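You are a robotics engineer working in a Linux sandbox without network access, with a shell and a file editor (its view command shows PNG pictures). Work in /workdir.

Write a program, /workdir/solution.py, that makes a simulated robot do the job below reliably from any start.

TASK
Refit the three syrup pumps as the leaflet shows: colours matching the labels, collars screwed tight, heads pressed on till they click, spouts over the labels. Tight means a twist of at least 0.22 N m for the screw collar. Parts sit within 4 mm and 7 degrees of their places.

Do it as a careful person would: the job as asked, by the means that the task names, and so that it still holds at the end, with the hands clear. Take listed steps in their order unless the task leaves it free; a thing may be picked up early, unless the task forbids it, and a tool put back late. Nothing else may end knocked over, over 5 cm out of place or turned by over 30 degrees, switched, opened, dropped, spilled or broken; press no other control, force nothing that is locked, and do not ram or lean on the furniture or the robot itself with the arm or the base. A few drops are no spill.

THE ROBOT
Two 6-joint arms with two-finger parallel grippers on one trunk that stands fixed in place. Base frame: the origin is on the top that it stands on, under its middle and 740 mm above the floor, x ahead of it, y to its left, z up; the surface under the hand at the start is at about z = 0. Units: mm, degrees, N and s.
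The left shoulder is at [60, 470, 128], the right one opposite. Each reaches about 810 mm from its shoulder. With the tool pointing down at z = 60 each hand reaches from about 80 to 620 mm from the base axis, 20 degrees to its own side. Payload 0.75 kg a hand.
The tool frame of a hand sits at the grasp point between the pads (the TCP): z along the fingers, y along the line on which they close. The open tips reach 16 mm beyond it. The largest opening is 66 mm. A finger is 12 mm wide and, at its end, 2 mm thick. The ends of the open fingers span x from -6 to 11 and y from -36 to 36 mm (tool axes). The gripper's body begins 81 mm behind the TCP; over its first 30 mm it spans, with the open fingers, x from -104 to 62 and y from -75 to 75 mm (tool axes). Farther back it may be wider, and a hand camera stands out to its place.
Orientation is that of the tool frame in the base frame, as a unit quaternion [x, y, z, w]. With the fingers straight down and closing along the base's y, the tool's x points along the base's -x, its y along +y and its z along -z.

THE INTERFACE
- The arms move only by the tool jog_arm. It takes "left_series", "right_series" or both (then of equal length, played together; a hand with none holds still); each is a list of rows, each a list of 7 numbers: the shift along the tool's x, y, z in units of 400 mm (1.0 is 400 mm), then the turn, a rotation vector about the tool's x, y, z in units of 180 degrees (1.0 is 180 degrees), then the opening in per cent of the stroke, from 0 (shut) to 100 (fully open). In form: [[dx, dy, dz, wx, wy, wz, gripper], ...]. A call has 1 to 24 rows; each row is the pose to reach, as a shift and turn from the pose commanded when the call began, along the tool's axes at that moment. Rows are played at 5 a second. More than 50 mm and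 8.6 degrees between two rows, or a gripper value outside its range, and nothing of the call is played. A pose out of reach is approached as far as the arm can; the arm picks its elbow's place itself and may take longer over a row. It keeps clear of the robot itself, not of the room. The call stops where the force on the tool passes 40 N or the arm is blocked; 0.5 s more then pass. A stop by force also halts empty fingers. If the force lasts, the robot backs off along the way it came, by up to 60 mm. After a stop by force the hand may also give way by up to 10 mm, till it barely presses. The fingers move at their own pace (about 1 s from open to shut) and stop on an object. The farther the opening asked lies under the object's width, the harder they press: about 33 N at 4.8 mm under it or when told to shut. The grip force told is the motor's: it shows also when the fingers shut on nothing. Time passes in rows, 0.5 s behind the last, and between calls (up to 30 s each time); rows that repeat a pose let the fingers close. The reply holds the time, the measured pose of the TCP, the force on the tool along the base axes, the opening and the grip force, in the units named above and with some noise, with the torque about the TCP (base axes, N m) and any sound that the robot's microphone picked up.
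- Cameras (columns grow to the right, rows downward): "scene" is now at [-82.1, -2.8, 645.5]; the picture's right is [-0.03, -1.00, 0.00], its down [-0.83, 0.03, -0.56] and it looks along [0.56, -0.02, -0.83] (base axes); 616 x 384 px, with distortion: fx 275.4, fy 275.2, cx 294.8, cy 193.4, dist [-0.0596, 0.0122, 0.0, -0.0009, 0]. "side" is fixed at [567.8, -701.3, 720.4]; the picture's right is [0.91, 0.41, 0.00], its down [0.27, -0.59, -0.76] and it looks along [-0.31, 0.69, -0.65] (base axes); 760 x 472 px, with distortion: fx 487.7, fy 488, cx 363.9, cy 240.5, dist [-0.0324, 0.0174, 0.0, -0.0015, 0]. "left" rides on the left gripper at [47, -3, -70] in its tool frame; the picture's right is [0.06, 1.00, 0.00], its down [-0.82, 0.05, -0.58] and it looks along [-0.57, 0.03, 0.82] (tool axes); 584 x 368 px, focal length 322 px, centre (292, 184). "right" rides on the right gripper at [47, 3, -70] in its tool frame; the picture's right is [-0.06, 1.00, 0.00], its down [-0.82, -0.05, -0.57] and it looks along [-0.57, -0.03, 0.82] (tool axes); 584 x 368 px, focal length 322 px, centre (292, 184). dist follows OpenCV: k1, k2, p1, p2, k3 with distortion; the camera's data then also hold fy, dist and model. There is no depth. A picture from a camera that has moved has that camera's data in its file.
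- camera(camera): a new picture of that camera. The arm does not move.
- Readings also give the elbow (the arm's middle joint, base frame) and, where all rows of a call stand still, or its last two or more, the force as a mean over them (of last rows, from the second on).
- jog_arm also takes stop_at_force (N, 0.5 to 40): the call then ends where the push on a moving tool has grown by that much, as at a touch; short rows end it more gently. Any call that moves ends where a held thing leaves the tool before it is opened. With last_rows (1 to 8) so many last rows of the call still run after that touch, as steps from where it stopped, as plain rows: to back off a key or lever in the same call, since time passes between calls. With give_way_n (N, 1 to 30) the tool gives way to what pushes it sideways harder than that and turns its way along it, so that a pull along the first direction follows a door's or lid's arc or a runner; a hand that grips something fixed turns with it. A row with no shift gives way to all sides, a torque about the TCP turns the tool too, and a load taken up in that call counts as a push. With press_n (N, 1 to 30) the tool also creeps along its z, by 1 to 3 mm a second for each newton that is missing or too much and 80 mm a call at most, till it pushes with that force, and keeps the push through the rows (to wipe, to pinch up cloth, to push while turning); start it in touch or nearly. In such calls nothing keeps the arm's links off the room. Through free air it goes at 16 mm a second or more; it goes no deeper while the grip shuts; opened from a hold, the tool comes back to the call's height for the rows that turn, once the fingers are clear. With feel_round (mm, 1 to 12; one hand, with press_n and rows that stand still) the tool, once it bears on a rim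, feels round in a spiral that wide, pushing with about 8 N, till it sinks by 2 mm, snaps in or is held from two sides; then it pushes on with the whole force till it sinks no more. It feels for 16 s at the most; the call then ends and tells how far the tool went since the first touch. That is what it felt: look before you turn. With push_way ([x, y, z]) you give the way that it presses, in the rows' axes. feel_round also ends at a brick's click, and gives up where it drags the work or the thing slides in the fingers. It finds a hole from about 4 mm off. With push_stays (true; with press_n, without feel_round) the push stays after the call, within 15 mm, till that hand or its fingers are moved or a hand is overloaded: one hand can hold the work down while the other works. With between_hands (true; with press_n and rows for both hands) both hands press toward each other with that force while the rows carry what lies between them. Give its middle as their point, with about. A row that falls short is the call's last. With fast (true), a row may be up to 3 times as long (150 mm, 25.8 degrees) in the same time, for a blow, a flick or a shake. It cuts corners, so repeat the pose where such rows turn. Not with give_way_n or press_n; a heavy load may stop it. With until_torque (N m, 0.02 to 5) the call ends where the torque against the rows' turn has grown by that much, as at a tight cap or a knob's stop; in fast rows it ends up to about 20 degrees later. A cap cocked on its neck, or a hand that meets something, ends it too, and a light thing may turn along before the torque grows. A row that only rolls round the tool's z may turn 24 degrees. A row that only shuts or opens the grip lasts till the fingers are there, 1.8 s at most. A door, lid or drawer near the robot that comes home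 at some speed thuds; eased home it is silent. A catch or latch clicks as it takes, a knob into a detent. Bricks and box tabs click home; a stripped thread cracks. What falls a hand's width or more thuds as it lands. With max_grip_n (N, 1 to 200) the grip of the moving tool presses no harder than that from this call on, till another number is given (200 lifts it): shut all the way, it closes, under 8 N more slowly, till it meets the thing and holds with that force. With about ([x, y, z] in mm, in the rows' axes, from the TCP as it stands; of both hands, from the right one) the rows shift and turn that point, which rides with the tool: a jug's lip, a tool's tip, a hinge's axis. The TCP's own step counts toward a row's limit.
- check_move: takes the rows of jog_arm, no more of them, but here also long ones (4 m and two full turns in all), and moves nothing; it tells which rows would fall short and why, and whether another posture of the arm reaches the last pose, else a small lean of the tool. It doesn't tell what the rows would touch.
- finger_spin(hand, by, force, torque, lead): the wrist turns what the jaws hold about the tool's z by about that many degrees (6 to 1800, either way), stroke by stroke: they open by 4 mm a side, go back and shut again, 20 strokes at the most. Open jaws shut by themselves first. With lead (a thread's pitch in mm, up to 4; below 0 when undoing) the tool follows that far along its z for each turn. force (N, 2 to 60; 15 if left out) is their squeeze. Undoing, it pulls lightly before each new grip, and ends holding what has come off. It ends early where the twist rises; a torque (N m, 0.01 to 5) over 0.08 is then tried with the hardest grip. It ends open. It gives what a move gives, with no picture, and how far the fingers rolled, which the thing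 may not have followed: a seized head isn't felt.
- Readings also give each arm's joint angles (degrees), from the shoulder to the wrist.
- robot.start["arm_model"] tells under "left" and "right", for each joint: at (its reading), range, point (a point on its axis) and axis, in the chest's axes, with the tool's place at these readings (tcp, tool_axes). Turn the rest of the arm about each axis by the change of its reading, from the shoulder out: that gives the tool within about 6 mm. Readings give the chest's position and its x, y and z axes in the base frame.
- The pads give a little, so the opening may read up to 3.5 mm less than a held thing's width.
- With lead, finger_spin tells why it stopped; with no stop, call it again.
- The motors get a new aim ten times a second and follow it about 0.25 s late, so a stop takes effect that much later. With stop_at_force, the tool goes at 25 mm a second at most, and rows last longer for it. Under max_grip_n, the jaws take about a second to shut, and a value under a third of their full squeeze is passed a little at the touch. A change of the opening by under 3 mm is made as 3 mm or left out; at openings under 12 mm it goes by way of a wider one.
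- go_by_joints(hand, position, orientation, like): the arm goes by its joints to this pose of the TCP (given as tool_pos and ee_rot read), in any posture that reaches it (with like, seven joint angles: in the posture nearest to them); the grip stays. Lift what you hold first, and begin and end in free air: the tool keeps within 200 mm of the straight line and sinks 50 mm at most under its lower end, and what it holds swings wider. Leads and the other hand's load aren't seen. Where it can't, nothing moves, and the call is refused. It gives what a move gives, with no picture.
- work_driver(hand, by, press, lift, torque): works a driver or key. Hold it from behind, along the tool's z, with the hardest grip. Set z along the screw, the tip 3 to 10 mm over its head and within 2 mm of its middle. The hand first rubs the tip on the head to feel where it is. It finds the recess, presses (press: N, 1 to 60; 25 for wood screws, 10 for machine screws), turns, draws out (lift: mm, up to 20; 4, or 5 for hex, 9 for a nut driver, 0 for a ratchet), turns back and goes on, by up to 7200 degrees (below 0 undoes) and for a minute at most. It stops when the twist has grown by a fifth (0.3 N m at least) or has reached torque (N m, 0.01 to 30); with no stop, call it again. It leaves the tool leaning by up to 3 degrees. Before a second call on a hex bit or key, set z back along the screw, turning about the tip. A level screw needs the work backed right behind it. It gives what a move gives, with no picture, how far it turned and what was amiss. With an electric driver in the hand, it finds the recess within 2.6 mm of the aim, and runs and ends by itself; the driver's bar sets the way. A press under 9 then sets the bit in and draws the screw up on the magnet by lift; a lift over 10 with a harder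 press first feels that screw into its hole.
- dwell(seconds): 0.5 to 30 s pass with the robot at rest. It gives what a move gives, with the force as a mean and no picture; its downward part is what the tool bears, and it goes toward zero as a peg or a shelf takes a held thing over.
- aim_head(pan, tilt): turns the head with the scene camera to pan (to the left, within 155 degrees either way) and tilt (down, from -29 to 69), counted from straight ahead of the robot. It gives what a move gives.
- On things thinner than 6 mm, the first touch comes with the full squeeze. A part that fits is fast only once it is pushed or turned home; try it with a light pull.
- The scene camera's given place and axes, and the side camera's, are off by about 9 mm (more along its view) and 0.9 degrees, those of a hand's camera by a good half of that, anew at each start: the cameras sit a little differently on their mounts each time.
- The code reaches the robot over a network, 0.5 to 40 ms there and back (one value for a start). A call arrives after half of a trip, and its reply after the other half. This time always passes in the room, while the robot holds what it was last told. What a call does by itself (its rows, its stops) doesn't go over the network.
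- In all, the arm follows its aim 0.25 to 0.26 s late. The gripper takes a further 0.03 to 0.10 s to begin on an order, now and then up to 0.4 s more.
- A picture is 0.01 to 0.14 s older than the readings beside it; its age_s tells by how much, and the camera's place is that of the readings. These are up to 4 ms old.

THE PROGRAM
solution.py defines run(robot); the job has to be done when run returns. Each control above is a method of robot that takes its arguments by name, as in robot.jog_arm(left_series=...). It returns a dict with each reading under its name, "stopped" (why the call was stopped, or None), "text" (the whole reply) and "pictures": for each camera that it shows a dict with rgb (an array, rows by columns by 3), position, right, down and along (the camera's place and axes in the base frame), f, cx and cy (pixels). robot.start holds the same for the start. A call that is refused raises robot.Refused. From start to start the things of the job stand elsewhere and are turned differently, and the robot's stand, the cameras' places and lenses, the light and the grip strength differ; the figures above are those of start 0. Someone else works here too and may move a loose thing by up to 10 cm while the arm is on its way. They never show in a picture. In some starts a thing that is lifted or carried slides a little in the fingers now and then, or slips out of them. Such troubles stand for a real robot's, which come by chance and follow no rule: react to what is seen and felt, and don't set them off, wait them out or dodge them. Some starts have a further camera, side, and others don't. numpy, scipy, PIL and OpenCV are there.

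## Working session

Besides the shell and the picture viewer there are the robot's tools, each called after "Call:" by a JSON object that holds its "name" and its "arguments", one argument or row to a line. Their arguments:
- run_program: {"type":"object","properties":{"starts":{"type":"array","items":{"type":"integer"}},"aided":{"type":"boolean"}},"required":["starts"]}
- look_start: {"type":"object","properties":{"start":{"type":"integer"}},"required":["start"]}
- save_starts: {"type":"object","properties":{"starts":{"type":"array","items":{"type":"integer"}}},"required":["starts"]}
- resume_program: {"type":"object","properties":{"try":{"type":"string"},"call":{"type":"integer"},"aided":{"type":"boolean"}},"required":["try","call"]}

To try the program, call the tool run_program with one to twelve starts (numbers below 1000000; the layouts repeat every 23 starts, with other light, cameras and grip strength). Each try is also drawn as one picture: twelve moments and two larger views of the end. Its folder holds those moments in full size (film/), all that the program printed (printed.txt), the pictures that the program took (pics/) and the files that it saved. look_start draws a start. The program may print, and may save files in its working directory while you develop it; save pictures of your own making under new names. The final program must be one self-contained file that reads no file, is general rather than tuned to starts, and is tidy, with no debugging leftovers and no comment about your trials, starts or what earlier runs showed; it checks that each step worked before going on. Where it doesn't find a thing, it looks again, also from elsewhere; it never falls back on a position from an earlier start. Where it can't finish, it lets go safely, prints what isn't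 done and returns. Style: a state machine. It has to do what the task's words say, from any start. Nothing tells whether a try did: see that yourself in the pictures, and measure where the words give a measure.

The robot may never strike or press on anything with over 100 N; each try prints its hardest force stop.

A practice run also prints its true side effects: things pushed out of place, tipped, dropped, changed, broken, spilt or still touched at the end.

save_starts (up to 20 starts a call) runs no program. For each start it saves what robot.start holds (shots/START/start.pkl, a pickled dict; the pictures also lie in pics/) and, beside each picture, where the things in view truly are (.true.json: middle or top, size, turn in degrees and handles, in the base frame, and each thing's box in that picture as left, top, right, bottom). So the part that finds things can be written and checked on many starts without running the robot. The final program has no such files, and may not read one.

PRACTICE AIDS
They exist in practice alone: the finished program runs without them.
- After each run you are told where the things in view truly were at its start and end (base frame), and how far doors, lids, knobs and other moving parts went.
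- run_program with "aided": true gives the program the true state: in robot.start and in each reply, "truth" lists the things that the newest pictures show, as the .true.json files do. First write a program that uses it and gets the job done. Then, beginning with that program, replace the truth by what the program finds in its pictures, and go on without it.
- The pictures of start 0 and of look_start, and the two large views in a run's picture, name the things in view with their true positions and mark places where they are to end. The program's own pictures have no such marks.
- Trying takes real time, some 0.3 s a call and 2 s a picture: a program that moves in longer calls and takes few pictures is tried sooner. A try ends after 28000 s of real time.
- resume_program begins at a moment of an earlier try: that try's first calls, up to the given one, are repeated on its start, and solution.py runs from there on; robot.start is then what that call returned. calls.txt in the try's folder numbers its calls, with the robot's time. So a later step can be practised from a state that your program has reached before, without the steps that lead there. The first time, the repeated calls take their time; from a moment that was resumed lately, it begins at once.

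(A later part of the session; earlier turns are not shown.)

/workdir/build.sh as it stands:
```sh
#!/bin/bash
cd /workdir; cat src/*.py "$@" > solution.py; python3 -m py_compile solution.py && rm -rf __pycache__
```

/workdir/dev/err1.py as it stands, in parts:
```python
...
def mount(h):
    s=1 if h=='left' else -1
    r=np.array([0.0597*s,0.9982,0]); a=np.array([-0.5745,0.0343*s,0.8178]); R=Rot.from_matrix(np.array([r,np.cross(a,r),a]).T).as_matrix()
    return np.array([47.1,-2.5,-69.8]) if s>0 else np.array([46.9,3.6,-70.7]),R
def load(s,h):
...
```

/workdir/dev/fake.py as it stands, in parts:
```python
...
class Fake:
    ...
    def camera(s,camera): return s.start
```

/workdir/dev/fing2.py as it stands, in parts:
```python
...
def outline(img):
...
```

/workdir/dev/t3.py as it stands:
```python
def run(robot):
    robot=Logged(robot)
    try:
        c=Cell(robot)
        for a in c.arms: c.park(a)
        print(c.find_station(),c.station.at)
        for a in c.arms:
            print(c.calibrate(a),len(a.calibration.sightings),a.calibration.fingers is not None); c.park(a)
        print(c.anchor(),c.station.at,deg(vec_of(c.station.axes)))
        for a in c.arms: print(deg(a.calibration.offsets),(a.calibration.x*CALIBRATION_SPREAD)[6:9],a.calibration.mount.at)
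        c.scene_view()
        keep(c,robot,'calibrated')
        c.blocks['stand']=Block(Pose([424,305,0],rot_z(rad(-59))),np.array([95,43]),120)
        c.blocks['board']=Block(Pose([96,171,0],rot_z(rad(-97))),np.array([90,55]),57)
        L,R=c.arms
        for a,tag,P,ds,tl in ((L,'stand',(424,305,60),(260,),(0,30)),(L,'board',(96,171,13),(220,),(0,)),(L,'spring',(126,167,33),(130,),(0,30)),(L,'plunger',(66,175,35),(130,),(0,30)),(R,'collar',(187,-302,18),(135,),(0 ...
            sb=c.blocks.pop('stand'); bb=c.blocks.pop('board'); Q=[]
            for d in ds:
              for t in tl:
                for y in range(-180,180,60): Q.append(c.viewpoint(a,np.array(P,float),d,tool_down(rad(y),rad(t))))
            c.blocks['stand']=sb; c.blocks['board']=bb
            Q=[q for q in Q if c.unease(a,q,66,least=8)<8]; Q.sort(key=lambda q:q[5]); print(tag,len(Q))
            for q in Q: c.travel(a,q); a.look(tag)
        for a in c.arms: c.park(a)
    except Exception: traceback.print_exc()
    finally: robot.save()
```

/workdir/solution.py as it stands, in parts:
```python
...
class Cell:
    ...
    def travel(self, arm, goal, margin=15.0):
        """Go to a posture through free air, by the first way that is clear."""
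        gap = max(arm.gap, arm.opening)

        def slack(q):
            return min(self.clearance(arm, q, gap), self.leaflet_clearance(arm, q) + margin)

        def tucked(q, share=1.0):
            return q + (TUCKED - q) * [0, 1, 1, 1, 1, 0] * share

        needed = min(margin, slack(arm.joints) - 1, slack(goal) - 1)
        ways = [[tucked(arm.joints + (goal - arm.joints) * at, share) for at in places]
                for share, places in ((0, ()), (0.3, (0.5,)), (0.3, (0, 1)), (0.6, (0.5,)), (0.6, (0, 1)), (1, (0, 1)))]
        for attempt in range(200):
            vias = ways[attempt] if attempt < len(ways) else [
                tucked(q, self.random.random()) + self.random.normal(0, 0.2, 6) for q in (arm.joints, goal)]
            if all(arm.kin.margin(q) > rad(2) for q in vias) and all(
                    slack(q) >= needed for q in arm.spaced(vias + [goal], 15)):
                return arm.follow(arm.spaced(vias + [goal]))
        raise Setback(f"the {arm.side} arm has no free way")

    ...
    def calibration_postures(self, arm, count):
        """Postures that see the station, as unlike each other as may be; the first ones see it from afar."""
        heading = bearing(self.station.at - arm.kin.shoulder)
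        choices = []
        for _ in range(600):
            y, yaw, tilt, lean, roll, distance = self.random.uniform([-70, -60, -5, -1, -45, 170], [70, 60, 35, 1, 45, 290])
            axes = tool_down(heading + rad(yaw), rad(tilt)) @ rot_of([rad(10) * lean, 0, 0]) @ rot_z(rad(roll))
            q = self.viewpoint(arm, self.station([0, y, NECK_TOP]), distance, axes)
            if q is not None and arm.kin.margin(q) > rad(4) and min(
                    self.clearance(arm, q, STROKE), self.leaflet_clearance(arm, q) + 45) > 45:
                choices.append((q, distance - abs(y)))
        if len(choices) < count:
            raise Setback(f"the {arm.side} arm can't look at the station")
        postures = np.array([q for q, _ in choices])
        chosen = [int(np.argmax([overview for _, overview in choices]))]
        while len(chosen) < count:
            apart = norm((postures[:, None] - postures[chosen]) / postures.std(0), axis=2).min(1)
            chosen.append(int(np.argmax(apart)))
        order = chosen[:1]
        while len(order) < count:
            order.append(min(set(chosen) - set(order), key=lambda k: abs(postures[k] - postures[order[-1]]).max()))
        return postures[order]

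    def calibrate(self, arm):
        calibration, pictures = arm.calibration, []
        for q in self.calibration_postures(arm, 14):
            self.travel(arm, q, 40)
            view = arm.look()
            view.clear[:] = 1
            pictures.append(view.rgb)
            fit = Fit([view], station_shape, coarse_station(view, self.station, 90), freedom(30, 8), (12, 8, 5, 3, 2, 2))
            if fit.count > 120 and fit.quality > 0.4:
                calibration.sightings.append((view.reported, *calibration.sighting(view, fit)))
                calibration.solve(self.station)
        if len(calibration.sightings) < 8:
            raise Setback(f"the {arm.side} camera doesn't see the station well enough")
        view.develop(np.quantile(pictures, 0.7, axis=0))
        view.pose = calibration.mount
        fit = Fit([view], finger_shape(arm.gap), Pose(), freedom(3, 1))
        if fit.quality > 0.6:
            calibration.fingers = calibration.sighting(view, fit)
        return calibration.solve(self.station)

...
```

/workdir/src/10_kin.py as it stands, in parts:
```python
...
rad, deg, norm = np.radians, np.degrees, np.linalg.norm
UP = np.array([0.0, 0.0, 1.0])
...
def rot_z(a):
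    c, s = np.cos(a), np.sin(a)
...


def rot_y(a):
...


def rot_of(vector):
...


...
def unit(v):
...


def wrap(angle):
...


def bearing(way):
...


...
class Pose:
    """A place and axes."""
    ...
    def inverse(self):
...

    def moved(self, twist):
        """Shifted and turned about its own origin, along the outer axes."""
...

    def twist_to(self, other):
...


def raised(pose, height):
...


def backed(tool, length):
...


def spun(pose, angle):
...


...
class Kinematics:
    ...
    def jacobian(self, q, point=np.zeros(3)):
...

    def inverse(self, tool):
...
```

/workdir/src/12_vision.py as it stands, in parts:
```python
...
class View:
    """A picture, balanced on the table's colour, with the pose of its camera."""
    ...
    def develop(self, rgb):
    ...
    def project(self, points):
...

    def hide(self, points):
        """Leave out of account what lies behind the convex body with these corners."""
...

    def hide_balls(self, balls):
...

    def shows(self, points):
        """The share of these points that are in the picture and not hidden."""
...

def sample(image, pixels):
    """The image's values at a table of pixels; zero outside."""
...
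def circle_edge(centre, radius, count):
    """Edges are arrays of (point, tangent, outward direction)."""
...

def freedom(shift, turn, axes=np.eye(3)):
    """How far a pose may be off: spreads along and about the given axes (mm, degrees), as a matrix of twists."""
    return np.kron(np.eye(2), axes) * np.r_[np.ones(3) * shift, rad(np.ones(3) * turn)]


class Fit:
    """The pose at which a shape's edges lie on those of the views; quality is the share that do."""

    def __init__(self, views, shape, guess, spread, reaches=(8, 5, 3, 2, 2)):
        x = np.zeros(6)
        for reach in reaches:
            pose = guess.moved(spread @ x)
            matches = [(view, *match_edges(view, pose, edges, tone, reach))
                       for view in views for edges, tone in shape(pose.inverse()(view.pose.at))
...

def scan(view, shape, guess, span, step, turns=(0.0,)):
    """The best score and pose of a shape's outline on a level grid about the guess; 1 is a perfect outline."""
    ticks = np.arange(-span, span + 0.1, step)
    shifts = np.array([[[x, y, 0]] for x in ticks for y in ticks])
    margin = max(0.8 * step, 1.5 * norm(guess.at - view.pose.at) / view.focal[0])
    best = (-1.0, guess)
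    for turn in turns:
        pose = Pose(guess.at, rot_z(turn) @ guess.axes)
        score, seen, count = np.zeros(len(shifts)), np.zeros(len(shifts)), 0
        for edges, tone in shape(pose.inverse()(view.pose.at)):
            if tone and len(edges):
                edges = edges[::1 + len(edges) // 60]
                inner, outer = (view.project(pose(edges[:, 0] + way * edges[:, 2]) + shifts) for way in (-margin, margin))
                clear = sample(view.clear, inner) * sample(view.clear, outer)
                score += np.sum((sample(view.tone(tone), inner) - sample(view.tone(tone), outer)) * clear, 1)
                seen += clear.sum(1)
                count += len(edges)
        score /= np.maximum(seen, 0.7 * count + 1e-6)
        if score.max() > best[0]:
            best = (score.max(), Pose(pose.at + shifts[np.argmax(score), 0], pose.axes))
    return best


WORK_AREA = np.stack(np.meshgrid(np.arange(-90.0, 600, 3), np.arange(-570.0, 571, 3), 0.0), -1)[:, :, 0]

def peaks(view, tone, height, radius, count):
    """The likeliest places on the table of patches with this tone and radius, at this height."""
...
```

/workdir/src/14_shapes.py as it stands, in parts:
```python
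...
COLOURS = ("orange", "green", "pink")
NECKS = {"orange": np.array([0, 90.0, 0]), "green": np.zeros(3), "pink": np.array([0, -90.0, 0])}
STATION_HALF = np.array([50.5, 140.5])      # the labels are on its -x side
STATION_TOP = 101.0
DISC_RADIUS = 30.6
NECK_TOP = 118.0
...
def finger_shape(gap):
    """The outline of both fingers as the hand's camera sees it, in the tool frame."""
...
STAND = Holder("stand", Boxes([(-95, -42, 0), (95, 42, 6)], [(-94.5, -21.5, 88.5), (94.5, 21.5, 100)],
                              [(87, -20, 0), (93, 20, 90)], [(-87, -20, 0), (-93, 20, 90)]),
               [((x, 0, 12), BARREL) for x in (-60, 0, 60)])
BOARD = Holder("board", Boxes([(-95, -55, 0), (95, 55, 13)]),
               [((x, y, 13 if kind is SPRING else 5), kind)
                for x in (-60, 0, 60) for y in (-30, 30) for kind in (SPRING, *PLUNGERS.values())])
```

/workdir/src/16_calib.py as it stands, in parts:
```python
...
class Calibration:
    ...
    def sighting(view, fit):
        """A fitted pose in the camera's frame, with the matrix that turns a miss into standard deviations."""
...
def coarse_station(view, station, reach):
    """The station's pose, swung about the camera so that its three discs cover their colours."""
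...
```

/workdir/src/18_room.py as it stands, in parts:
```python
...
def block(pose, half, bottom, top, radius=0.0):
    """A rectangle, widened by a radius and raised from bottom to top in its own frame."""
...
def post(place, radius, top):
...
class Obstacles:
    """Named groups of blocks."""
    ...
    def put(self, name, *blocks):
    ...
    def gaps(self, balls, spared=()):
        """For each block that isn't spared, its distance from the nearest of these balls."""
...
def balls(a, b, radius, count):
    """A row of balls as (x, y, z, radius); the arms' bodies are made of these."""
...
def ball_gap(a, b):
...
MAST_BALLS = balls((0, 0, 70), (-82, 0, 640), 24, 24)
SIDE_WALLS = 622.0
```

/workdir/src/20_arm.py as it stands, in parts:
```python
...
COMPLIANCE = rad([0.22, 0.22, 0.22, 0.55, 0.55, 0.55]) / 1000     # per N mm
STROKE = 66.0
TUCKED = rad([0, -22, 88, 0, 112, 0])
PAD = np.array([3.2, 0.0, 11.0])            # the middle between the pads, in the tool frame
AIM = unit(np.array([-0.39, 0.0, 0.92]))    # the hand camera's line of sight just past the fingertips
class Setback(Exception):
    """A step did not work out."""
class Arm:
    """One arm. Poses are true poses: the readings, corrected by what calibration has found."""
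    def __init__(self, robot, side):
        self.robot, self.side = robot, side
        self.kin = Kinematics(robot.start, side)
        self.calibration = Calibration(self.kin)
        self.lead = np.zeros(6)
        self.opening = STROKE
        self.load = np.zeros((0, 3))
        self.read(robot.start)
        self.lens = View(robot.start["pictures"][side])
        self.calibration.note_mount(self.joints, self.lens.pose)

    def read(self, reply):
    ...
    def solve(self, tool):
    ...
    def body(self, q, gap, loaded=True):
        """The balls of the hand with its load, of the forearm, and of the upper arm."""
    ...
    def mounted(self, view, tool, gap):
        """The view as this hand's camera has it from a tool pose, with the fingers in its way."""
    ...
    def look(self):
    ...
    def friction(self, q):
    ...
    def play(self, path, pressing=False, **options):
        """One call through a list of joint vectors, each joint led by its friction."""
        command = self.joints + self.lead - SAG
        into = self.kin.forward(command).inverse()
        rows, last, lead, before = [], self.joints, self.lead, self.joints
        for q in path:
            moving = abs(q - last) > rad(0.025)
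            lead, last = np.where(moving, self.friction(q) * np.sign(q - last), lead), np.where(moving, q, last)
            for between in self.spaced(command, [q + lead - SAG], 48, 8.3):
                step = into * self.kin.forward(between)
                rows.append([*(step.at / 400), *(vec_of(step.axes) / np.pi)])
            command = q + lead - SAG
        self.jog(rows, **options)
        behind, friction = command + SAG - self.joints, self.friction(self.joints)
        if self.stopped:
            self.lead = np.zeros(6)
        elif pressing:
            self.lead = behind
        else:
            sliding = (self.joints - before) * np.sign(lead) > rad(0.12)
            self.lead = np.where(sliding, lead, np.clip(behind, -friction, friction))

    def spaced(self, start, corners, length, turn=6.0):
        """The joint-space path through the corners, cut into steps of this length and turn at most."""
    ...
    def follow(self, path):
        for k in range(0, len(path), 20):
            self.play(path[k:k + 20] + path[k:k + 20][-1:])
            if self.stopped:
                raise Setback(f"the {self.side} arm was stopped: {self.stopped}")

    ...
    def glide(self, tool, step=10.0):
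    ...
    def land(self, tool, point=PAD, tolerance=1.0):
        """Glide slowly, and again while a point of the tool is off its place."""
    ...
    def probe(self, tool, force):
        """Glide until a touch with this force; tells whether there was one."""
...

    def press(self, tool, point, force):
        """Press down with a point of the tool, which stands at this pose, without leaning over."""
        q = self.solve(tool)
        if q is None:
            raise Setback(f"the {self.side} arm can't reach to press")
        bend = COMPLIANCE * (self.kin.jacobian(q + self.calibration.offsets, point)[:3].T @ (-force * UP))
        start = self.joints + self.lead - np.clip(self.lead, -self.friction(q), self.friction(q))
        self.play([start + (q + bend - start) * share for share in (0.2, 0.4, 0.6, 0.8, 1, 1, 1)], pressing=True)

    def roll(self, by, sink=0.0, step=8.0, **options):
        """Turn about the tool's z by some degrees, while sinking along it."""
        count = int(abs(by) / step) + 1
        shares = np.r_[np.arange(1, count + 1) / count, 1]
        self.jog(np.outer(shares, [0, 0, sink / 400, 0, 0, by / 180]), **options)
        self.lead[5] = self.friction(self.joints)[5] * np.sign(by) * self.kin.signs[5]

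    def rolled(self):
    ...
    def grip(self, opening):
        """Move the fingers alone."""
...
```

```bash
cd /workdir && python3 - <<'E'
p='src/20_arm.py'; s=open(p).read()
s=s.replace('''        rows, last, lead, before = [], self.joints, self.lead, self.joints
''','''        rows, last, before = [], self.joints, self.joints
        lead = np.clip(self.lead, -self.friction(last), self.friction(last))
''')
s=s.replace('''        for k in range(0, len(path), 20):
            self.play(path[k:k + 20] + path[k:k + 20][-1:])
''','''        for k in range(0, len(path), 19):
            self.play(path[k:k + 19] + path[k:k + 19][-1:])
''')
i=s.index('    def press(self'); j=s.index('    def roll(self')
s=s[:i]+'''    def press(self, point, force):
        """Press straight down with a point of the tool, which is in touch; then ease off. Tells whether it clicked."""
        q = self.joints
        bend = COMPLIANCE * (self.kin.jacobian(q + self.calibration.offsets, point)[:3].T @ (-force * UP))
        self.play([q + bend * share for share in (0.2, 0.4, 0.6, 0.8, 1, 1, 1)], pressing=True)
        heard = self.text
        self.play([self.joints] * 2)
        return any(sound in heard + self.text for sound in ("snap", "click"))

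'''+s[j:]
open(p,'w').write(s)

p='src/12_vision.py'; s=open(p).read()
i=s.index('def freedom('); j=s.index('class Fit:')
s=s[:i]+'''def freedom(shift, turn, axes=np.eye(3), pivot=np.zeros(3)):
    """How far a pose may be off, as a matrix of twists: spreads along and about the given axes (mm, degrees).
    It turns about the pivot, which is given from its origin."""
    spread = np.kron(np.eye(2), axes) * np.r_[np.ones(3) * shift, rad(np.ones(3) * turn)]
    spread[:3, 3:] = np.cross(pivot, spread[3:, 3:].T).T
    return spread


'''+s[j:]
i=s.index('def scan('); j=s.index('WORK_AREA =')
s=s[:i]+'''def grid(span, step, axes=np.eye(3)[:2]):
    """Shifts along these axes, as far as span either way."""
    return np.array(list(itertools.product(np.arange(-span, span + 0.1, step), repeat=len(axes)))) @ axes


def turned(pose, span, step):
    return [spun(pose, angle) for angle in rad(np.arange(-span, span + 0.1, step))]


def scan(view, shape, guesses, shifts):
    """The best score and pose of a shape's outline among the guesses, shifted; 1 is a perfect outline."""
    margin = max(0.8 * norm(shifts[1] - shifts[0]), 1.5 * norm(guesses[0].at - view.pose.at) / view.focal[0])
    best = (-1.0, guesses[0])
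    for pose in guesses:
        score, seen, count = np.zeros(len(shifts)), np.zeros(len(shifts)), 0
        for edges, tone in shape(pose.inverse()(view.pose.at)):
            if tone and len(edges):
                edges = edges[::1 + len(edges) // 60]
                inner, outer = (view.project(pose(edges[:, 0] + way * edges[:, 2]) + shifts[:, None])
                                for way in (-margin, margin))
                clear = sample(view.clear, inner) * sample(view.clear, outer)
                score += np.sum((sample(view.tone(tone), inner) - sample(view.tone(tone), outer)) * clear, 1)
                seen += clear.sum(1)
                count += len(edges)
        score /= np.maximum(seen, 0.7 * count + 1e-6)
        if score.max() > best[0]:
            best = (score.max(), Pose(pose.at + shifts[np.argmax(score)], pose.axes))
    return best


'''+s[j:]
open(p,'w').write(s)
E
cat > src/30_cell.py <<'E'


# ---------------------------------------------------------------- both arms about the station

def best_of(choices, cost):
    """The least cost and its choice; (inf, None) if there is no finite one."""
    return min([(np.inf, None)] + [(cost(choice), choice) for choice in choices], key=lambda pair: pair[0])


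class Cell:
    """Both arms, the station and other obstacles, and ways between these."""

    def __init__(self, robot):
        self.robot = robot
        self.arms = [Arm(robot, side) for side in ("left", "right")]
        self.obstacles, self.leaflet = Obstacles(), Obstacles()
        self.obstacles.put("table", block(Pose(), 5000, -100, 0))
        self.obstacles.put("robot", post((0, 0), 52, 75), *[post(arm.kin.shoulder, 104, 22) for arm in self.arms])
        self.parked = {arm: np.vstack([MAST_BALLS, *arm.body(TUCKED, STROKE)]) for arm in self.arms}
        self.station = None
        self.fitted = {colour: [] for colour in COLOURS}
        self.head_mount = Pose()
        self.random = np.random.default_rng(0)

    def other(self, arm):
        return self.arms[arm is self.arms[0]]

    def clearances(self, arm, q, gap, spared=(), loaded=True, others=None):
        """The arm's distances from the obstacles and the robot, and that from where a leaflet may stand."""
        hand, forearm, upper = arm.body(q, gap, loaded)
        moving = np.vstack([hand, forearm])
        everything = np.vstack([moving, upper])
        own = np.vstack([upper, balls(arm.kin.shoulder * [1, 1, 0.2], arm.kin.shoulder * [1, 1, 0.7], 62, 3)])
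        return (np.r_[self.obstacles.gaps(moving, spared), ball_gap(hand, own),
                      ball_gap(moving, self.parked[self.other(arm)] if others is None else others),
                      2 * (SIDE_WALLS - abs(everything[:, 1]) - everything[:, 3]).min()],
                self.leaflet.gaps(hand)[0] if self.station else np.inf)

    def unease(self, arm, tool, gap, spared=(), least=0.0, loaded=False):
        """How awkward a tool pose is; infinite if it is out of reach or collides."""
        q = arm.solve(tool)
        if q is None:
            return np.inf
        clearances, leaflet = self.clearances(arm, q, gap, spared, loaded)
        if clearances.min() < least:
            return np.inf
        return (np.sum(np.maximum(0, least + 20 - clearances) ** 2) / 100 + max(0, 10 - leaflet) / 15
                + max(0, 8 - deg(arm.kin.margin(q))) / 3 + (q[3] / rad(35)) ** 2 + (q[5] / rad(130)) ** 2)

    def travel(self, arm, goal, margin=15.0):
        """Go to a posture through free air, by the first way that is clear."""
        other, gap = self.other(arm), max(arm.gap, arm.opening)
        others = np.vstack([MAST_BALLS, *other.body(other.joints, STROKE)])

        def slack(q):
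            clearances, leaflet = self.clearances(arm, q, gap, others=others)
            return np.r_[clearances, leaflet + margin]

        def tucked(q, share):
            return q + (TUCKED - q) * [0, 1, 1, 1, 1, 0] * share

        def free(vias):
            path = arm.spaced(arm.joints, vias + [goal], 12)
            for k in self.random.permutation(len(path)):
                near = [gaps - 1.5 + 0.15 * 12 * steps for gaps, steps in zip(ends, (k + 1, len(path) - 1 - k))]
                if (slack(path[k]) < np.minimum(np.minimum(*near), margin)).any():
                    return False
            return True

        ends = slack(arm.joints), slack(goal)
        ways = [[tucked(arm.joints + (goal - arm.joints) * at, share) for at in places] for share, places in (
            (0, ()), (0.15, (0.5,)), (0.15, (0, 1)), (0.3, (0.5,)), (0.3, (0, 1)), (0.6, (0, 1)), (1, (0, 1)))]
        for attempt in range(300):
            vias = ways[attempt] if attempt < len(ways) else [
                tucked(q, self.random.random()) + self.random.normal(0, 0.2, 6) for q in (arm.joints, goal)]
            if all(arm.kin.margin(q) > rad(2) for q in vias) and free(vias):
                return arm.follow(arm.spaced(arm.joints, vias + [goal], 36))
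        raise Setback(f"the {arm.side} arm has no free way")

    def park(self, arm):
        if abs(arm.joints - TUCKED).max() > rad(5):
            self.travel(arm, TUCKED)

    def go(self, arm, tool):
        """Bring the tool to a pose, with the other arm out of the way."""
        q = arm.solve(tool)
        if q is None:
            raise Setback(f"the {arm.side} arm can't reach")
        self.park(self.other(arm))
        self.travel(arm, q)

    def withdraw(self, arm):
        """Rise until the hand and its load are clear of everything."""
        for height in range(0, 140, 10):
            q = arm.solve(raised(arm.pose(), height))
            if q is not None and self.clearances(arm, q, arm.gap)[0].min() > 12:
                return arm.glide(raised(arm.pose(), height), 6) if height else None

    def viewpoint(self, arm, target, distance, axes):
        """The tool pose from which the camera sees the target from this distance, or None if it is hidden."""
        eye = target - axes @ AIM * distance
        if self.obstacles.gaps(balls(eye, target + unit(eye - target) * 35, 0, 30)).min() > 0:
            return Pose(eye - axes @ arm.calibration.mount.at, axes)

    def look_at(self, points, distance, tilts=(-15, 0, 20)):
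        """The arm that sees these points best and its picture of them; None if neither does."""
        def cost(choice):
            arm, tool = choice
            unease = self.unease(arm, tool, STROKE, least=15) if tool else np.inf
            if unease == np.inf:
                return unease
            return (unease + 8 * (1 - outlooks[arm].shows(tool.inverse()(points)))
                    + 0.5 * abs(arm.solve(tool) - arm.joints).max())

        outlooks = {arm: arm.mounted(copy.copy(arm.lens), Pose(), STROKE) for arm in self.arms}
        _, choice = best_of([(arm, self.viewpoint(arm, points.mean(0), distance, tool_down(rad(yaw), rad(tilt))))
                             for arm in self.arms for yaw in range(0, 360, 20) for tilt in tilts], cost)
        if choice:
            arm, tool = choice
            arm.opening = STROKE
            self.go(arm, tool)
            return arm, arm.look()

    def scene_view(self):
        for arm in self.arms:
            self.park(arm)
        view = View(self.robot.camera(camera="scene")["pictures"]["scene"])
        view.pose = view.pose * self.head_mount
        for arm in self.arms:
            view.hide_balls(np.vstack(arm.body(arm.joints, STROKE)))
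        return view

    def find_station(self):
        """Look for the station with the head camera, in other directions too if need be."""
        for pan in (None, 0, 45, -45):
            if pan is not None:
                self.robot.aim_head(pan=pan, tilt=55)
            view = self.scene_view()
            finds = [scan(view, station_shape, turned(Pose(place), 180, 5), grid(25, 5))
                     for place in peaks(view, "green", STATION_TOP, DISC_RADIUS, 3)]
            score, pose = max(finds, key=lambda find: find[0], default=(0, None))
            if score > 0.3:
                return self.set_station(Fit([view], station_shape, pose, freedom((10, 10, 0), (0, 0, 5)), (4, 3, 2)).pose)
        raise Setback("the station is nowhere to be seen")

    def track_station(self, view):
        """Correct the station's place from a hand's view; tells whether it is still about there."""
        view = copy.copy(view)
        view.clear = view.clear.copy()
        for colour, kinds in self.fitted.items():
            for kind in kinds:
                skin = self.seat(colour, kind.seat)(kind.shape.skin)
                view.hide(skin[skin[:, 2] > STATION_TOP])
        _, pose = scan(view, station_shape, [Pose(self.station.at * [1, 1, 0], self.station.axes)], grid(9, 1.5))
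        fit = Fit([view], station_shape, pose, freedom((3, 3, 1), (0, 0, 1)), (5, 3, 2, 2))
        note("station", fit.count, fit.quality, self.station.twist_to(fit.pose) * [1, 1, 1, 0, 0, 57.3])
        if fit.count > 30 and fit.quality > 0.3:
            self.set_station(fit.pose)
            return True
        return False

    def set_station(self, pose):
        self.station = pose
        self.obstacles.put("station", block(pose, STATION_HALF + 3, -100, STATION_TOP))
        self.leaflet.put("leaflet", block(pose * Pose([215, -50, 130], rot_y(rad(-60))), (160, 280), -999, 0))
        for colour, kinds in self.fitted.items():
            self.obstacles.put(colour, post(pose(NECKS[colour]), 17, NECK_TOP),
                               *[one for kind in kinds for one in blocks_of(kind, self.seat(colour, kind.seat))])

    def seat(self, colour, height):
        """A part's pose on a pump, with its foot at this height and its x over the label."""
        return self.station * Pose(NECKS[colour] + height * UP, rot_z(np.pi))

    def calibration_postures(self, arm, count):
        """Postures that see the station, as unlike each other as may be; the first one sees it from afar."""
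        heading = bearing(self.station.at - arm.kin.shoulder)
        choices = []
        for _ in range(600):
            y, yaw, tilt, lean, roll, distance = self.random.uniform([-70, -60, -5, -10, -45, 170], [70, 60, 35, 10, 45, 290])
            axes = tool_down(heading + rad(yaw), rad(tilt)) @ rot_of([rad(lean), 0, 0]) @ rot_z(rad(roll))
            tool = self.viewpoint(arm, self.station([0, y, NECK_TOP]), distance, axes)
            q = arm.solve(tool) if tool else None
            if q is not None and arm.kin.margin(q) > rad(4):
                clearances, leaflet = self.clearances(arm, q, STROKE)
                if clearances.min() > 45 and leaflet > 0:
                    choices.append((q, distance - abs(y)))
        if len(choices) < count:
            raise Setback(f"the {arm.side} arm can't look at the station")
        postures = np.array([q for q, _ in choices])
        chosen = [int(np.argmax([overview for _, overview in choices]))]
        while len(chosen) < count:
            apart = norm((postures[:, None] - postures[chosen]) / postures.std(0), axis=2).min(1)
            chosen.append(int(np.argmax(apart)))
        order = chosen[:1]
        while len(order) < count:
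            order.append(min(set(chosen) - set(order), key=lambda k: abs(postures[k] - postures[order[-1]]).max()))
        return postures[order]

    def calibrate(self, arm):
        """Learn how far the arm and its camera are from their readings, from many views of the station."""
        calibration, pictures = arm.calibration, []
        self.park(self.other(arm))
        for q in self.calibration_postures(arm, 14):
            self.travel(arm, q, 40)
            view = arm.look()
            view.clear[:] = 1
            pictures.append(view.rgb)
            fit = Fit([view], bare_station_shape, coarse_station(view, self.station, 90), freedom(30, 8), (12, 8, 5, 3, 2, 2))
            if fit.count > 120 and fit.quality > 0.4:
                calibration.sightings.append((view.reported, *calibration.sighting(view, fit)))
                calibration.solve(self.station)
        if len(calibration.sightings) < 8:
            raise Setback(f"the {arm.side} camera doesn't see the station well enough")
        view.develop(np.quantile(pictures, 0.7, axis=0))
        view.pose = calibration.mount
        fit = Fit([view], finger_shape(arm.gap), Pose(), freedom(3, 1))
        if fit.quality > 0.6:
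            calibration.fingers = calibration.sighting(view, fit)
        rest = calibration.solve(self.station)
        note("calibrated", arm.side, len(calibration.sightings), fit.quality, rest, deg(calibration.offsets))

    def anchor(self):
        """Put the station where the two calibrated arms say that it stands, and set the head camera right by it."""
        seen = [arm.calibration.base(arm.kin.shoulder) for arm in self.arms]
        true = [arm.kin.shoulder for arm in self.arms]
        turn = rot_z(wrap(bearing(true[0] - true[1]) - bearing(seen[0] - seen[1])))
        self.set_station(Pose((np.mean(true, 0) - turn @ np.mean(seen, 0)) * [1, 1, 0], turn) * self.station)
        for arm in self.arms:
            arm.calibration.solve(self.station)
        view = self.scene_view()
        fit = Fit([view], bare_station_shape, coarse_station(view, self.station, 20), freedom(10, 1), (5, 3, 2, 2))
        if fit.quality > 0.3:
            self.head_mount = self.head_mount * view.pose.inverse() * self.station * fit.pose.inverse() * view.pose
        note("anchored", self.station.at, deg(bearing(self.station.axes[:, 0])), fit.quality)
E
cat >> src/18_room.py <<'E'


def blocks_of(kind, pose):
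    shape = kind.shape
    return [block(pose, 0, z0, z1, max(r0, r1))
            for r0, r1, z0, z1 in zip(shape.radii, shape.radii[1:], shape.heights, shape.heights[1:]) if z1 - z0 > 2] + [
        block(pose * Pose([30, 0, 0]), (18, 0), 6, 20, 3.4) for _ in shape.spout[:1]]
E
cat > src/34_stock.py <<'E'


# ---------------------------------------------------------------- finding the parts

LOOSE_KINDS = (COLLAR, *HEADS.values())
NEAR = 450.0        # from farther off, a camera doesn't make out what a holder holds


class Thing:
    """A part that has been seen, in a holder or loose."""

    def __init__(self, kind, pose, holder=None):
        self.kind, self.pose, self.holder = kind, pose, holder
        self.shape = kind.stored if holder else kind.shape

    def middle(self):
        return self.pose(self.kind.shape.height / 2 * UP)


def sighted(view, thing, span, turn=0):
    """Look for a standing thing within a span and a turn of its pose: the outline's score, and its fit."""
    step = max(1.5, norm(thing.pose.at - view.pose.at) / 300)
    guesses = turned(thing.pose, turn, max(turn / 12, 7.5)) if thing.shape.spout else [thing.pose]
    score, pose = scan(view, thing.shape, guesses, grid(span, step))
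    return score, Fit([view], thing.shape, pose, freedom((3, 3, 1), (0, 0, 5)), (4, 3, 2))


class Stock:
    """The holders and parts that have been seen; each is an obstacle, too."""

    def __init__(self, cell):
        self.cell = cell
        self.holders = {}
        self.things = []
        self.mirages = []

    def of(self, kind):
        return [thing for thing in self.things if thing.kind is kind]

    def add(self, thing):
        for old in [old for old in self.things if norm(old.middle() - thing.middle()) < 22]:
            self.drop(old)
        self.things.append(thing)
        self.cell.obstacles.put(thing, *blocks_of(thing.kind, thing.pose))

    def drop(self, thing):
        if thing in self.things:
            self.things.remove(thing)
            self.cell.obstacles.put(thing)

    def put_holder(self, holder, pose):
        """Record where a holder stands; if that is a new place, what it holds has to be looked at again."""
        old = self.holders.get(holder)
        if old and (norm(old.at - pose.at) > 10 or abs(old.axes[:, 0] @ pose.axes[:, 1]) > 0.1):
            self.empty(holder)
        self.holders[holder] = pose
        low, high = holder.shape.low, holder.shape.high
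        self.cell.obstacles.put(holder, *[block(pose * Pose((a + b) / 2), (b - a)[:2] / 2, -100, (b - a)[2] / 2)
                                          for a, b in zip(low, high)])

    def empty(self, holder):
        for thing in [thing for thing in self.things if thing.holder is holder]:
            self.drop(thing)

    def track_holder(self, view, holder):
        """Tells whether a holder is still about where it was."""
        _, pose = scan(view, holder.shape, turned(self.holders[holder], 4, 2), grid(8, 2))
        fit = Fit([view], holder.shape, pose, freedom((3, 3, 1), (0, 0, 2)), (5, 3, 2))
        note("holder", holder.name, fit.count, fit.quality, fit.pose.at - self.holders[holder].at)
        return fit.quality > 0.25

    def note(self, view):
        """Take in all that a view shows."""
        cell = self.cell
        view.hide_balls(np.vstack([MAST_BALLS, [0, 0, 30, 55]] + [np.r_[arm.kin.shoulder[:2], 40, 75] for arm in cell.arms]))
        view.hide(cell.station(np.array(list(itertools.product(*zip(-STATION_HALF - 3, STATION_HALF + 3), (0, NECK_TOP))))))
        for colour, kinds in cell.fitted.items():
            for kind in kinds:
                view.hide(cell.seat(colour, kind.seat)(1.1 * kind.shape.skin))
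        self.note_holders(view)
        for holder, pose in self.holders.items():
            if norm(pose.at - view.pose.at) < NEAR:
                self.note_slots(view, holder, pose)
        self.note_loose(view)

    def note_holders(self, view):
        finds = {holder: [scan(view, holder.shape, turned(Pose(place), 90, 6), grid(45, 5))
                          for place in peaks(view, "blue", holder.top * 0.6, 60, 3)] + [(0.0, None)]
                 for holder in (STAND, BOARD)}
        pairs = [pair for pair in itertools.product(*finds.values())
                 if not (pair[0][1] and pair[1][1]) or norm(pair[0][1].at - pair[1][1].at) > 95]
        for holder, (score, pose) in zip(finds, max(pairs, key=lambda pair: sum(max(find[0], 0.4) for find in pair))):
            if score > 0.4:
                fit = Fit([view], holder.shape, pose, freedom((5, 5, 1), (0, 0, 4)), (6, 4, 3, 2))
                note("see", holder.name, score, fit.quality, fit.pose.at, deg(bearing(fit.pose.axes[:, 0])))
                if fit.quality > 0.4:
                    self.put_holder(holder, fit.pose)

    def note_slots(self, view, holder, pose):
        best = {}
        for place, kind in holder.slots:
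            thing = Thing(kind, pose * Pose(place), holder)
            score, thing.pose = scan(view, thing.shape, [thing.pose], grid(4, 1))
            best[place[:2]] = max(best.get(place[:2], (0, None)), (score, thing), key=lambda find: find[0])
        note("slots", [(thing and thing.kind.name, round(float(score), 2)) for score, thing in best.values()])
        for score, thing in best.values():
            if score > 0.3:
                self.add(thing)

    def note_loose(self, view):
        far = view.pose.at[2] > NEAR
        for thing in list(self.things):
            if thing.holder:
                view.hide(thing.pose(thing.kind.shape.skin * 1.2))
        for kind in LOOSE_KINDS:
            finds = []
            for place in peaks(view, kind.shape.tone, kind.shape.height / 2, kind.shape.radii.max(), 6):
                if not (far and any(kind is k and norm(place - at)[()] < 25 for k, at in self.mirages)):
                    score, fit = sighted(view, Thing(kind, Pose(place)), 12, 180)
                    if score > 0.3:
                        note("see", kind.name, score, fit.quality, fit.pose.at, deg(bearing(fit.pose.axes[:, 0])))
                    if score > 0.45 and fit.quality > 0.35:
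                        finds.append((score, Thing(kind, fit.pose)))
            for _, thing in sorted(finds, key=lambda find: find[0])[-3 if kind is COLLAR else -1:]:
                for old in self.of(kind) if kind is not COLLAR else ():
                    self.drop(old)
                self.add(thing)

    def views(self, kind, around):
        """Ever more views in which a kind of part may be found: from the head, of its holder, and of the whole table."""
        yield self.cell.scene_view()
        targets = [(pose(np.array([place for place, _ in holder.slots]) + 35 * UP + (holder is STAND) * 60 * UP), distance)
                   for distance in (230, 280) for holder, pose in self.holders.items() if kind in holder.kinds]
        places = [np.array([[x, y, 10.0]]) for x in (40, 190, 340, 490) for y in range(-480, 481, 160)]
        targets += [(place, 300) for place in sorted(places, key=lambda place: norm(place - around))]
        for points, distance in targets:
            looked = self.cell.look_at(points, distance)
            if looked:
                yield looked[1]
E
cat > src/40_plan.py <<'E'


# ---------------------------------------------------------------- choosing a grasp

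APPROACH = 45.0     # how far behind a grasp the hand stops to look
HOVER = 14.0        # how far over its entry a part is brought through free air
SPREAD = 18.0       # how much wider than a part the fingers open
TURNS = rad(np.arange(-180, 180, 10))
SPOUT_TURNS = [turn for turn in TURNS if abs(np.sin(turn)) < 0.66]


class Berth:
    """Where a part is let go, how far above that it first meets something, and the obstacles that it may touch there."""

    def __init__(self, pose, lead_in, spared=()):
        self.pose, self.lead_in, self.spared = pose, lead_in, spared


def grasp_pose(kind, pose, turn, pitch):
    axes = pose.axes @ tool_down(turn, pitch)
    return Pose(pose(kind.grip * UP) - axes @ PAD, axes)


def summed(costs):
    """The sum of costs that are worked out one by one, up to the first infinite one."""
    total = 0.0
    for cost in costs:
        total += cost
        if total == np.inf:
            break
    return total


def pick_cost(cell, arm, thing, tool):
    return summed(cell.unease(arm, pose, thing.kind.width + SPREAD, (thing,))
                  for pose in (tool, raised(tool, thing.kind.lift), backed(tool, APPROACH)))


def place_cost(cell, arm, kind, berth, tool):
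    return summed(cell.unease(arm, pose, kind.width + SPREAD, berth.spared)
                  for pose in (raised(tool, berth.lead_in + HOVER + 5), tool, backed(tool, APPROACH)))


def plan_move(cell, thing, berth):
    """The easiest way to bring a thing to a berth with one grasp: its cost, and the arm, turn and pitch."""
    kind, best = thing.kind, (np.inf, None)

    def pick(turn):
        return pick_cost(cell, arm, thing, grasp_pose(kind, thing.pose, turn, pitch))

    def place(turn):
        return place_cost(cell, arm, kind, berth, grasp_pose(kind, berth.pose, turn, pitch))

    for pitch, arm in itertools.product(rad(np.arange(0, 45, 5)), cell.arms):
        toll = (pitch / rad(18)) ** 2
        if toll > best[0]:
            break
        if kind.shape.spout:
            cost, turn = best_of(SPOUT_TURNS, lambda turn: summed(step(turn) for step in (place, pick)))
        else:
            cost, turn = best_of(TURNS, pick)
            cost += best_of(TURNS, place)[0] if cost + toll < best[0] else 0
        if cost + toll < best[0]:
            best = (cost + toll, (arm, turn, pitch))
    return best


def plan_relay(cell, thing, berth):
    """A free spot on the table by way of which a thing can go to a berth in two moves: the cost, and the spot."""
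    def cost(spot):
        return summed(plan_move(cell, start, end)[0] for start, end in (
            (thing, spot), (Thing(thing.kind, spot.pose), berth)))

    places = [np.array([x, y, 0.0]) for x in range(80, 420, 30) for y in range(-240, 241, 30)]
    places = [place for place in places
              if cell.obstacles.gaps(np.array([[*place[:2], 20, 0]]), ("table", thing)).min() > 58
              and cell.leaflet.gaps(np.array([[*place[:2], 20, 0]]))[0] > 40]
    places.sort(key=lambda place: abs(place[1] - (berth.pose.at[1] + thing.pose.at[1]) / 4) + 0.3 * abs(place[0] - 200))
    return best_of([Berth(Pose(place, berth.pose.axes), 0, (thing,)) for place in places[:12:2]], cost)
E
cat > src/50_machine.py <<'E'


# ---------------------------------------------------------------- the job

JOBS = [(kind[colour] if isinstance(kind, dict) else kind, colour)
        for kind in (BARREL, SPRING, PLUNGERS, COLLAR, HEADS) for colour in COLOURS]
SETBACKS = 10       # as many are put up with for one part
NUDGES = 1.5 * np.array([[0, 0, 0], [0, 0, 0], [1, 0, 0], [-1, 0, 0], [0, 1, 0], [0, -1, 0]])
TIGHT = 0.38        # as read: the twist that is asked for, the wrist's friction, and a margin
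THREAD_PITCH = 3.0
WRIST_RANGE = 163.0


class Refit:
    """The state machine. Each state does and checks one thing, and returns the next state."""

    def __init__(self, robot):
        self.robot = robot
        self.cell = Cell(robot)
        self.stock = Stock(self.cell)
        self.jobs = list(JOBS)
        self.ready = False
        self.arm = self.cell.arms[0]
        self.thing = self.held = self.spot = None
        self.begin_job()

    def begin_job(self):
        self.setbacks = 0
        self.on_pump = self.fast = False
        self.last_seen = self.thing.pose.at if self.thing else np.array([235.0, 0, 0])

    def run(self, state):
        while state:
            try:
                enter(self, state)
                state = state()
            except (Setback, self.robot.Refused) as setback:
                print(f"{state.__name__}: {setback}")
                self.setbacks += 1
                state = self.recover if self.setbacks < SETBACKS else self.give_up

    @property
    def kind(self):
        return self.jobs[0][0]

    @property
    def colour(self):
        return self.jobs[0][1]

    def berth(self):
        kind = self.kind
        return self.spot or Berth(self.cell.seat(self.colour, kind.release), kind.entry - kind.release, (self.colour,))

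    # States

    def prepare(self):
        self.cell.find_station()
        for arm in self.cell.arms:
            self.cell.calibrate(arm)
        self.cell.anchor()
        self.ready = True
        return self.choose

    def choose(self):
        """Pick a part, an arm and a grasp for the next job."""
        if not self.jobs:
            return self.finish
        self.spot = None
        if not self.stock.of(self.kind):
            return self.search
        plans = {thing: plan_move(self.cell, thing, self.berth()) for thing in self.stock.of(self.kind)}
        cost, self.thing = best_of(plans, lambda thing: plans[thing][0])
        self.thing = self.thing or next(iter(plans))
        if cost > 25 and self.kind in LOOSE_KINDS:
            detour, spot = plan_relay(self.cell, self.thing, self.berth())
            if detour + 8 < cost:
                self.spot = spot
                plans[self.thing] = plan_move(self.cell, self.thing, spot)
        if not plans[self.thing][1]:
            self.stock.drop(self.thing)
            raise Setback(f"no grasp for the {self.kind.name}")
        self.arm, self.turn, self.pitch = plans[self.thing][1]
        note("plan", self.kind.name, self.colour, self.thing.pose.at, plans[self.thing][0], self.arm.side,
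             deg(self.turn), deg(self.pitch), self.spot and self.spot.pose.at)
        return self.approach

    def search(self):
        for view in self.stock.views(self.kind, self.last_seen):
            self.stock.note(view)
            if self.stock.of(self.kind):
                return self.choose
        self.setbacks += SETBACKS // 2
        raise Setback(f"no {self.kind.name} is to be seen")

    def approach(self):
        """Go near the part, see where exactly it is, and bring the open fingers round it."""
        arm, thing, kind = self.arm, self.thing, self.kind
        arm.opening = kind.width + SPREAD
        self.last_seen = thing.pose.at
        self.cell.go(arm, backed(grasp_pose(kind, thing.pose, self.turn, self.pitch), APPROACH))
        first = arm.look()
        score, fit = sighted(first, thing, 15, 30)
        note("first", score, fit.quality, thing.pose.twist_to(fit.pose) * [1, 1, 1, 0, 0, 57.3])
        if thing.holder and not self.stock.track_holder(first, thing.holder):
            self.stock.empty(thing.holder)
            raise Setback(f"the {thing.holder.name} has been moved")
        if score < 0.3 or fit.quality < 0.35:
            self.stock.drop(thing)
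            self.stock.mirages.append((kind, thing.pose.at))
            self.stock.note(first)
            raise Setback(f"the {kind.name} isn't where it was")
        thing.pose = fit.pose
        self.stock.add(thing)
        if pick_cost(self.cell, arm, thing, grasp_pose(kind, thing.pose, self.turn, self.pitch)) == np.inf:
            raise Setback(f"the {kind.name} needs another grasp")
        arm.glide(backed(grasp_pose(kind, thing.pose, self.turn, self.pitch), 15))
        second = arm.look()
        fit = Fit([second], thing.shape, thing.pose, freedom(1, (0, 0, 2)), (4, 3, 2))
        note("second", fit.quality, thing.pose.twist_to(fit.pose) * [1, 1, 1, 0, 0, 57.3])
        if fit.quality < 0.25:
            raise Setback(f"the {kind.name} has moved")
        thing.pose = Fit([first, second], thing.shape, thing.pose, freedom((3, 3, 1), (0, 0, 5)), (3, 2)).pose
        arm.land(grasp_pose(kind, thing.pose, self.turn, self.pitch), tolerance=1.6)
        return self.grasp

    def grasp(self):
        arm, thing, kind = self.arm, self.thing, self.kind
        arm.grip(0)
        note("gripped", arm.gap, arm.force)
        self.need_hold()
        self.held = arm.pose().inverse() * thing.pose
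        self.held.at[1] -= self.held(kind.grip * UP)[1]
        arm.load = self.held(kind.shape.skin)
        self.stock.drop(thing)
        self.refusals = 0
        arm.glide(raised(arm.pose(), kind.lift), 8)
        self.need_hold()
        return self.carry

    def carry(self):
        """Bring the part beside its berth, and see from there how the station stands."""
        arm, berth = self.arm, self.berth()
        _, self.spin = best_of([0.0] if self.kind.shape.spout else TURNS, lambda spin: place_cost(
            self.cell, arm, self.kind, berth, spun(berth.pose, spin) * self.held.inverse()))
        if self.spin is None:
            self.refusals += 3
            raise Setback(f"the {self.kind.name} can't be brought to its place in this grasp")
        if not self.spot:
            self.cell.go(arm, self.lookout())
            self.need_hold()
            view = arm.look()
            self.see_held(view)
            view.hide(view.tool(arm.load))
            if not self.cell.track_station(view):
                self.cell.find_station()
                raise Setback("the station has been moved")
        return self.insert

    def insert(self):
        """Lower the part into its berth; where it catches, lift it and try a little aside."""
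        arm, berth = self.arm, self.berth()
        self.cell.go(arm, raised(self.letting_go(), berth.lead_in + HOVER))
        for nudge in NUDGES:
            self.need_hold()
            self.see_held(arm.look())
            tool = self.letting_go().moved(np.r_[nudge, 0, 0, 0])
            self.on_pump = not self.spot
            arm.land(raised(tool, berth.lead_in + 4), self.held.at)
            note("mouth", (arm.pose() * self.held).at - berth.pose.at - berth.lead_in * UP)
            arm.probe(raised(tool, -2), 11)
            self.need_hold()
            short = (arm.pose() * self.held).at[2] - berth.pose.at[2]
            note("in", (arm.pose() * self.held).at - berth.pose.at, arm.force, arm.stopped)
            if short < np.clip(0.6 * berth.lead_in, 3.5, 8):
                return self.press if self.kind.shape.spout and not self.spot else self.release
            arm.glide(raised(tool, berth.lead_in + HOVER), 6)
        self.refusals += 1
        raise Setback(f"the {self.kind.name} doesn't go in")

    def press(self):
        """Press the head on while still holding it."""
        for force in (15, 20):
            self.fast = self.arm.press(PAD, force)
            note("pressed", force, self.fast, (self.arm.pose() * self.held).at - self.berth().pose.at, self.arm.gap)
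            if self.fast:
                self.arm.press(PAD, 10)
                break
        return self.release

    def release(self):
        arm = self.arm
        self.let_go()
        arm.glide(backed(arm.pose(), APPROACH))
        if not self.spot:
            return self.check
        self.stock.add(Thing(self.kind, spun(self.spot.pose, self.spin), self.thing.holder))
        return self.choose

    def check(self):
        """Look at the pump: is the part on it, and how does it sit?"""
        kind, arm = self.kind, self.arm
        top = self.cell.seat(self.colour, kind.seat)(kind.shape.skin[-8:])
        view = arm.look() if arm.outlook().shows(arm.pose().inverse()(top)) > 0.7 else None
        self.seen = self.on_the_pump(view) if view else None
        if not self.seen:
            looked = self.cell.look_at(top, 140)
            if looked:
                self.arm, view = looked
                self.seen = self.on_the_pump(view)
        if not self.seen:
            self.on_pump = self.fast = False
            raise Setback(f"the {kind.name} isn't on the {self.colour} pump")
        off = self.cell.seat(self.colour, kind.seat).twist_to(self.seen)
        note("sits", off * [1, 1, 1, 0, 0, 57.3])
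        if kind is COLLAR and not self.fast:
            return self.screw
        if kind.shape.spout and abs(off[5]) > rad(4):
            return self.turn_spout
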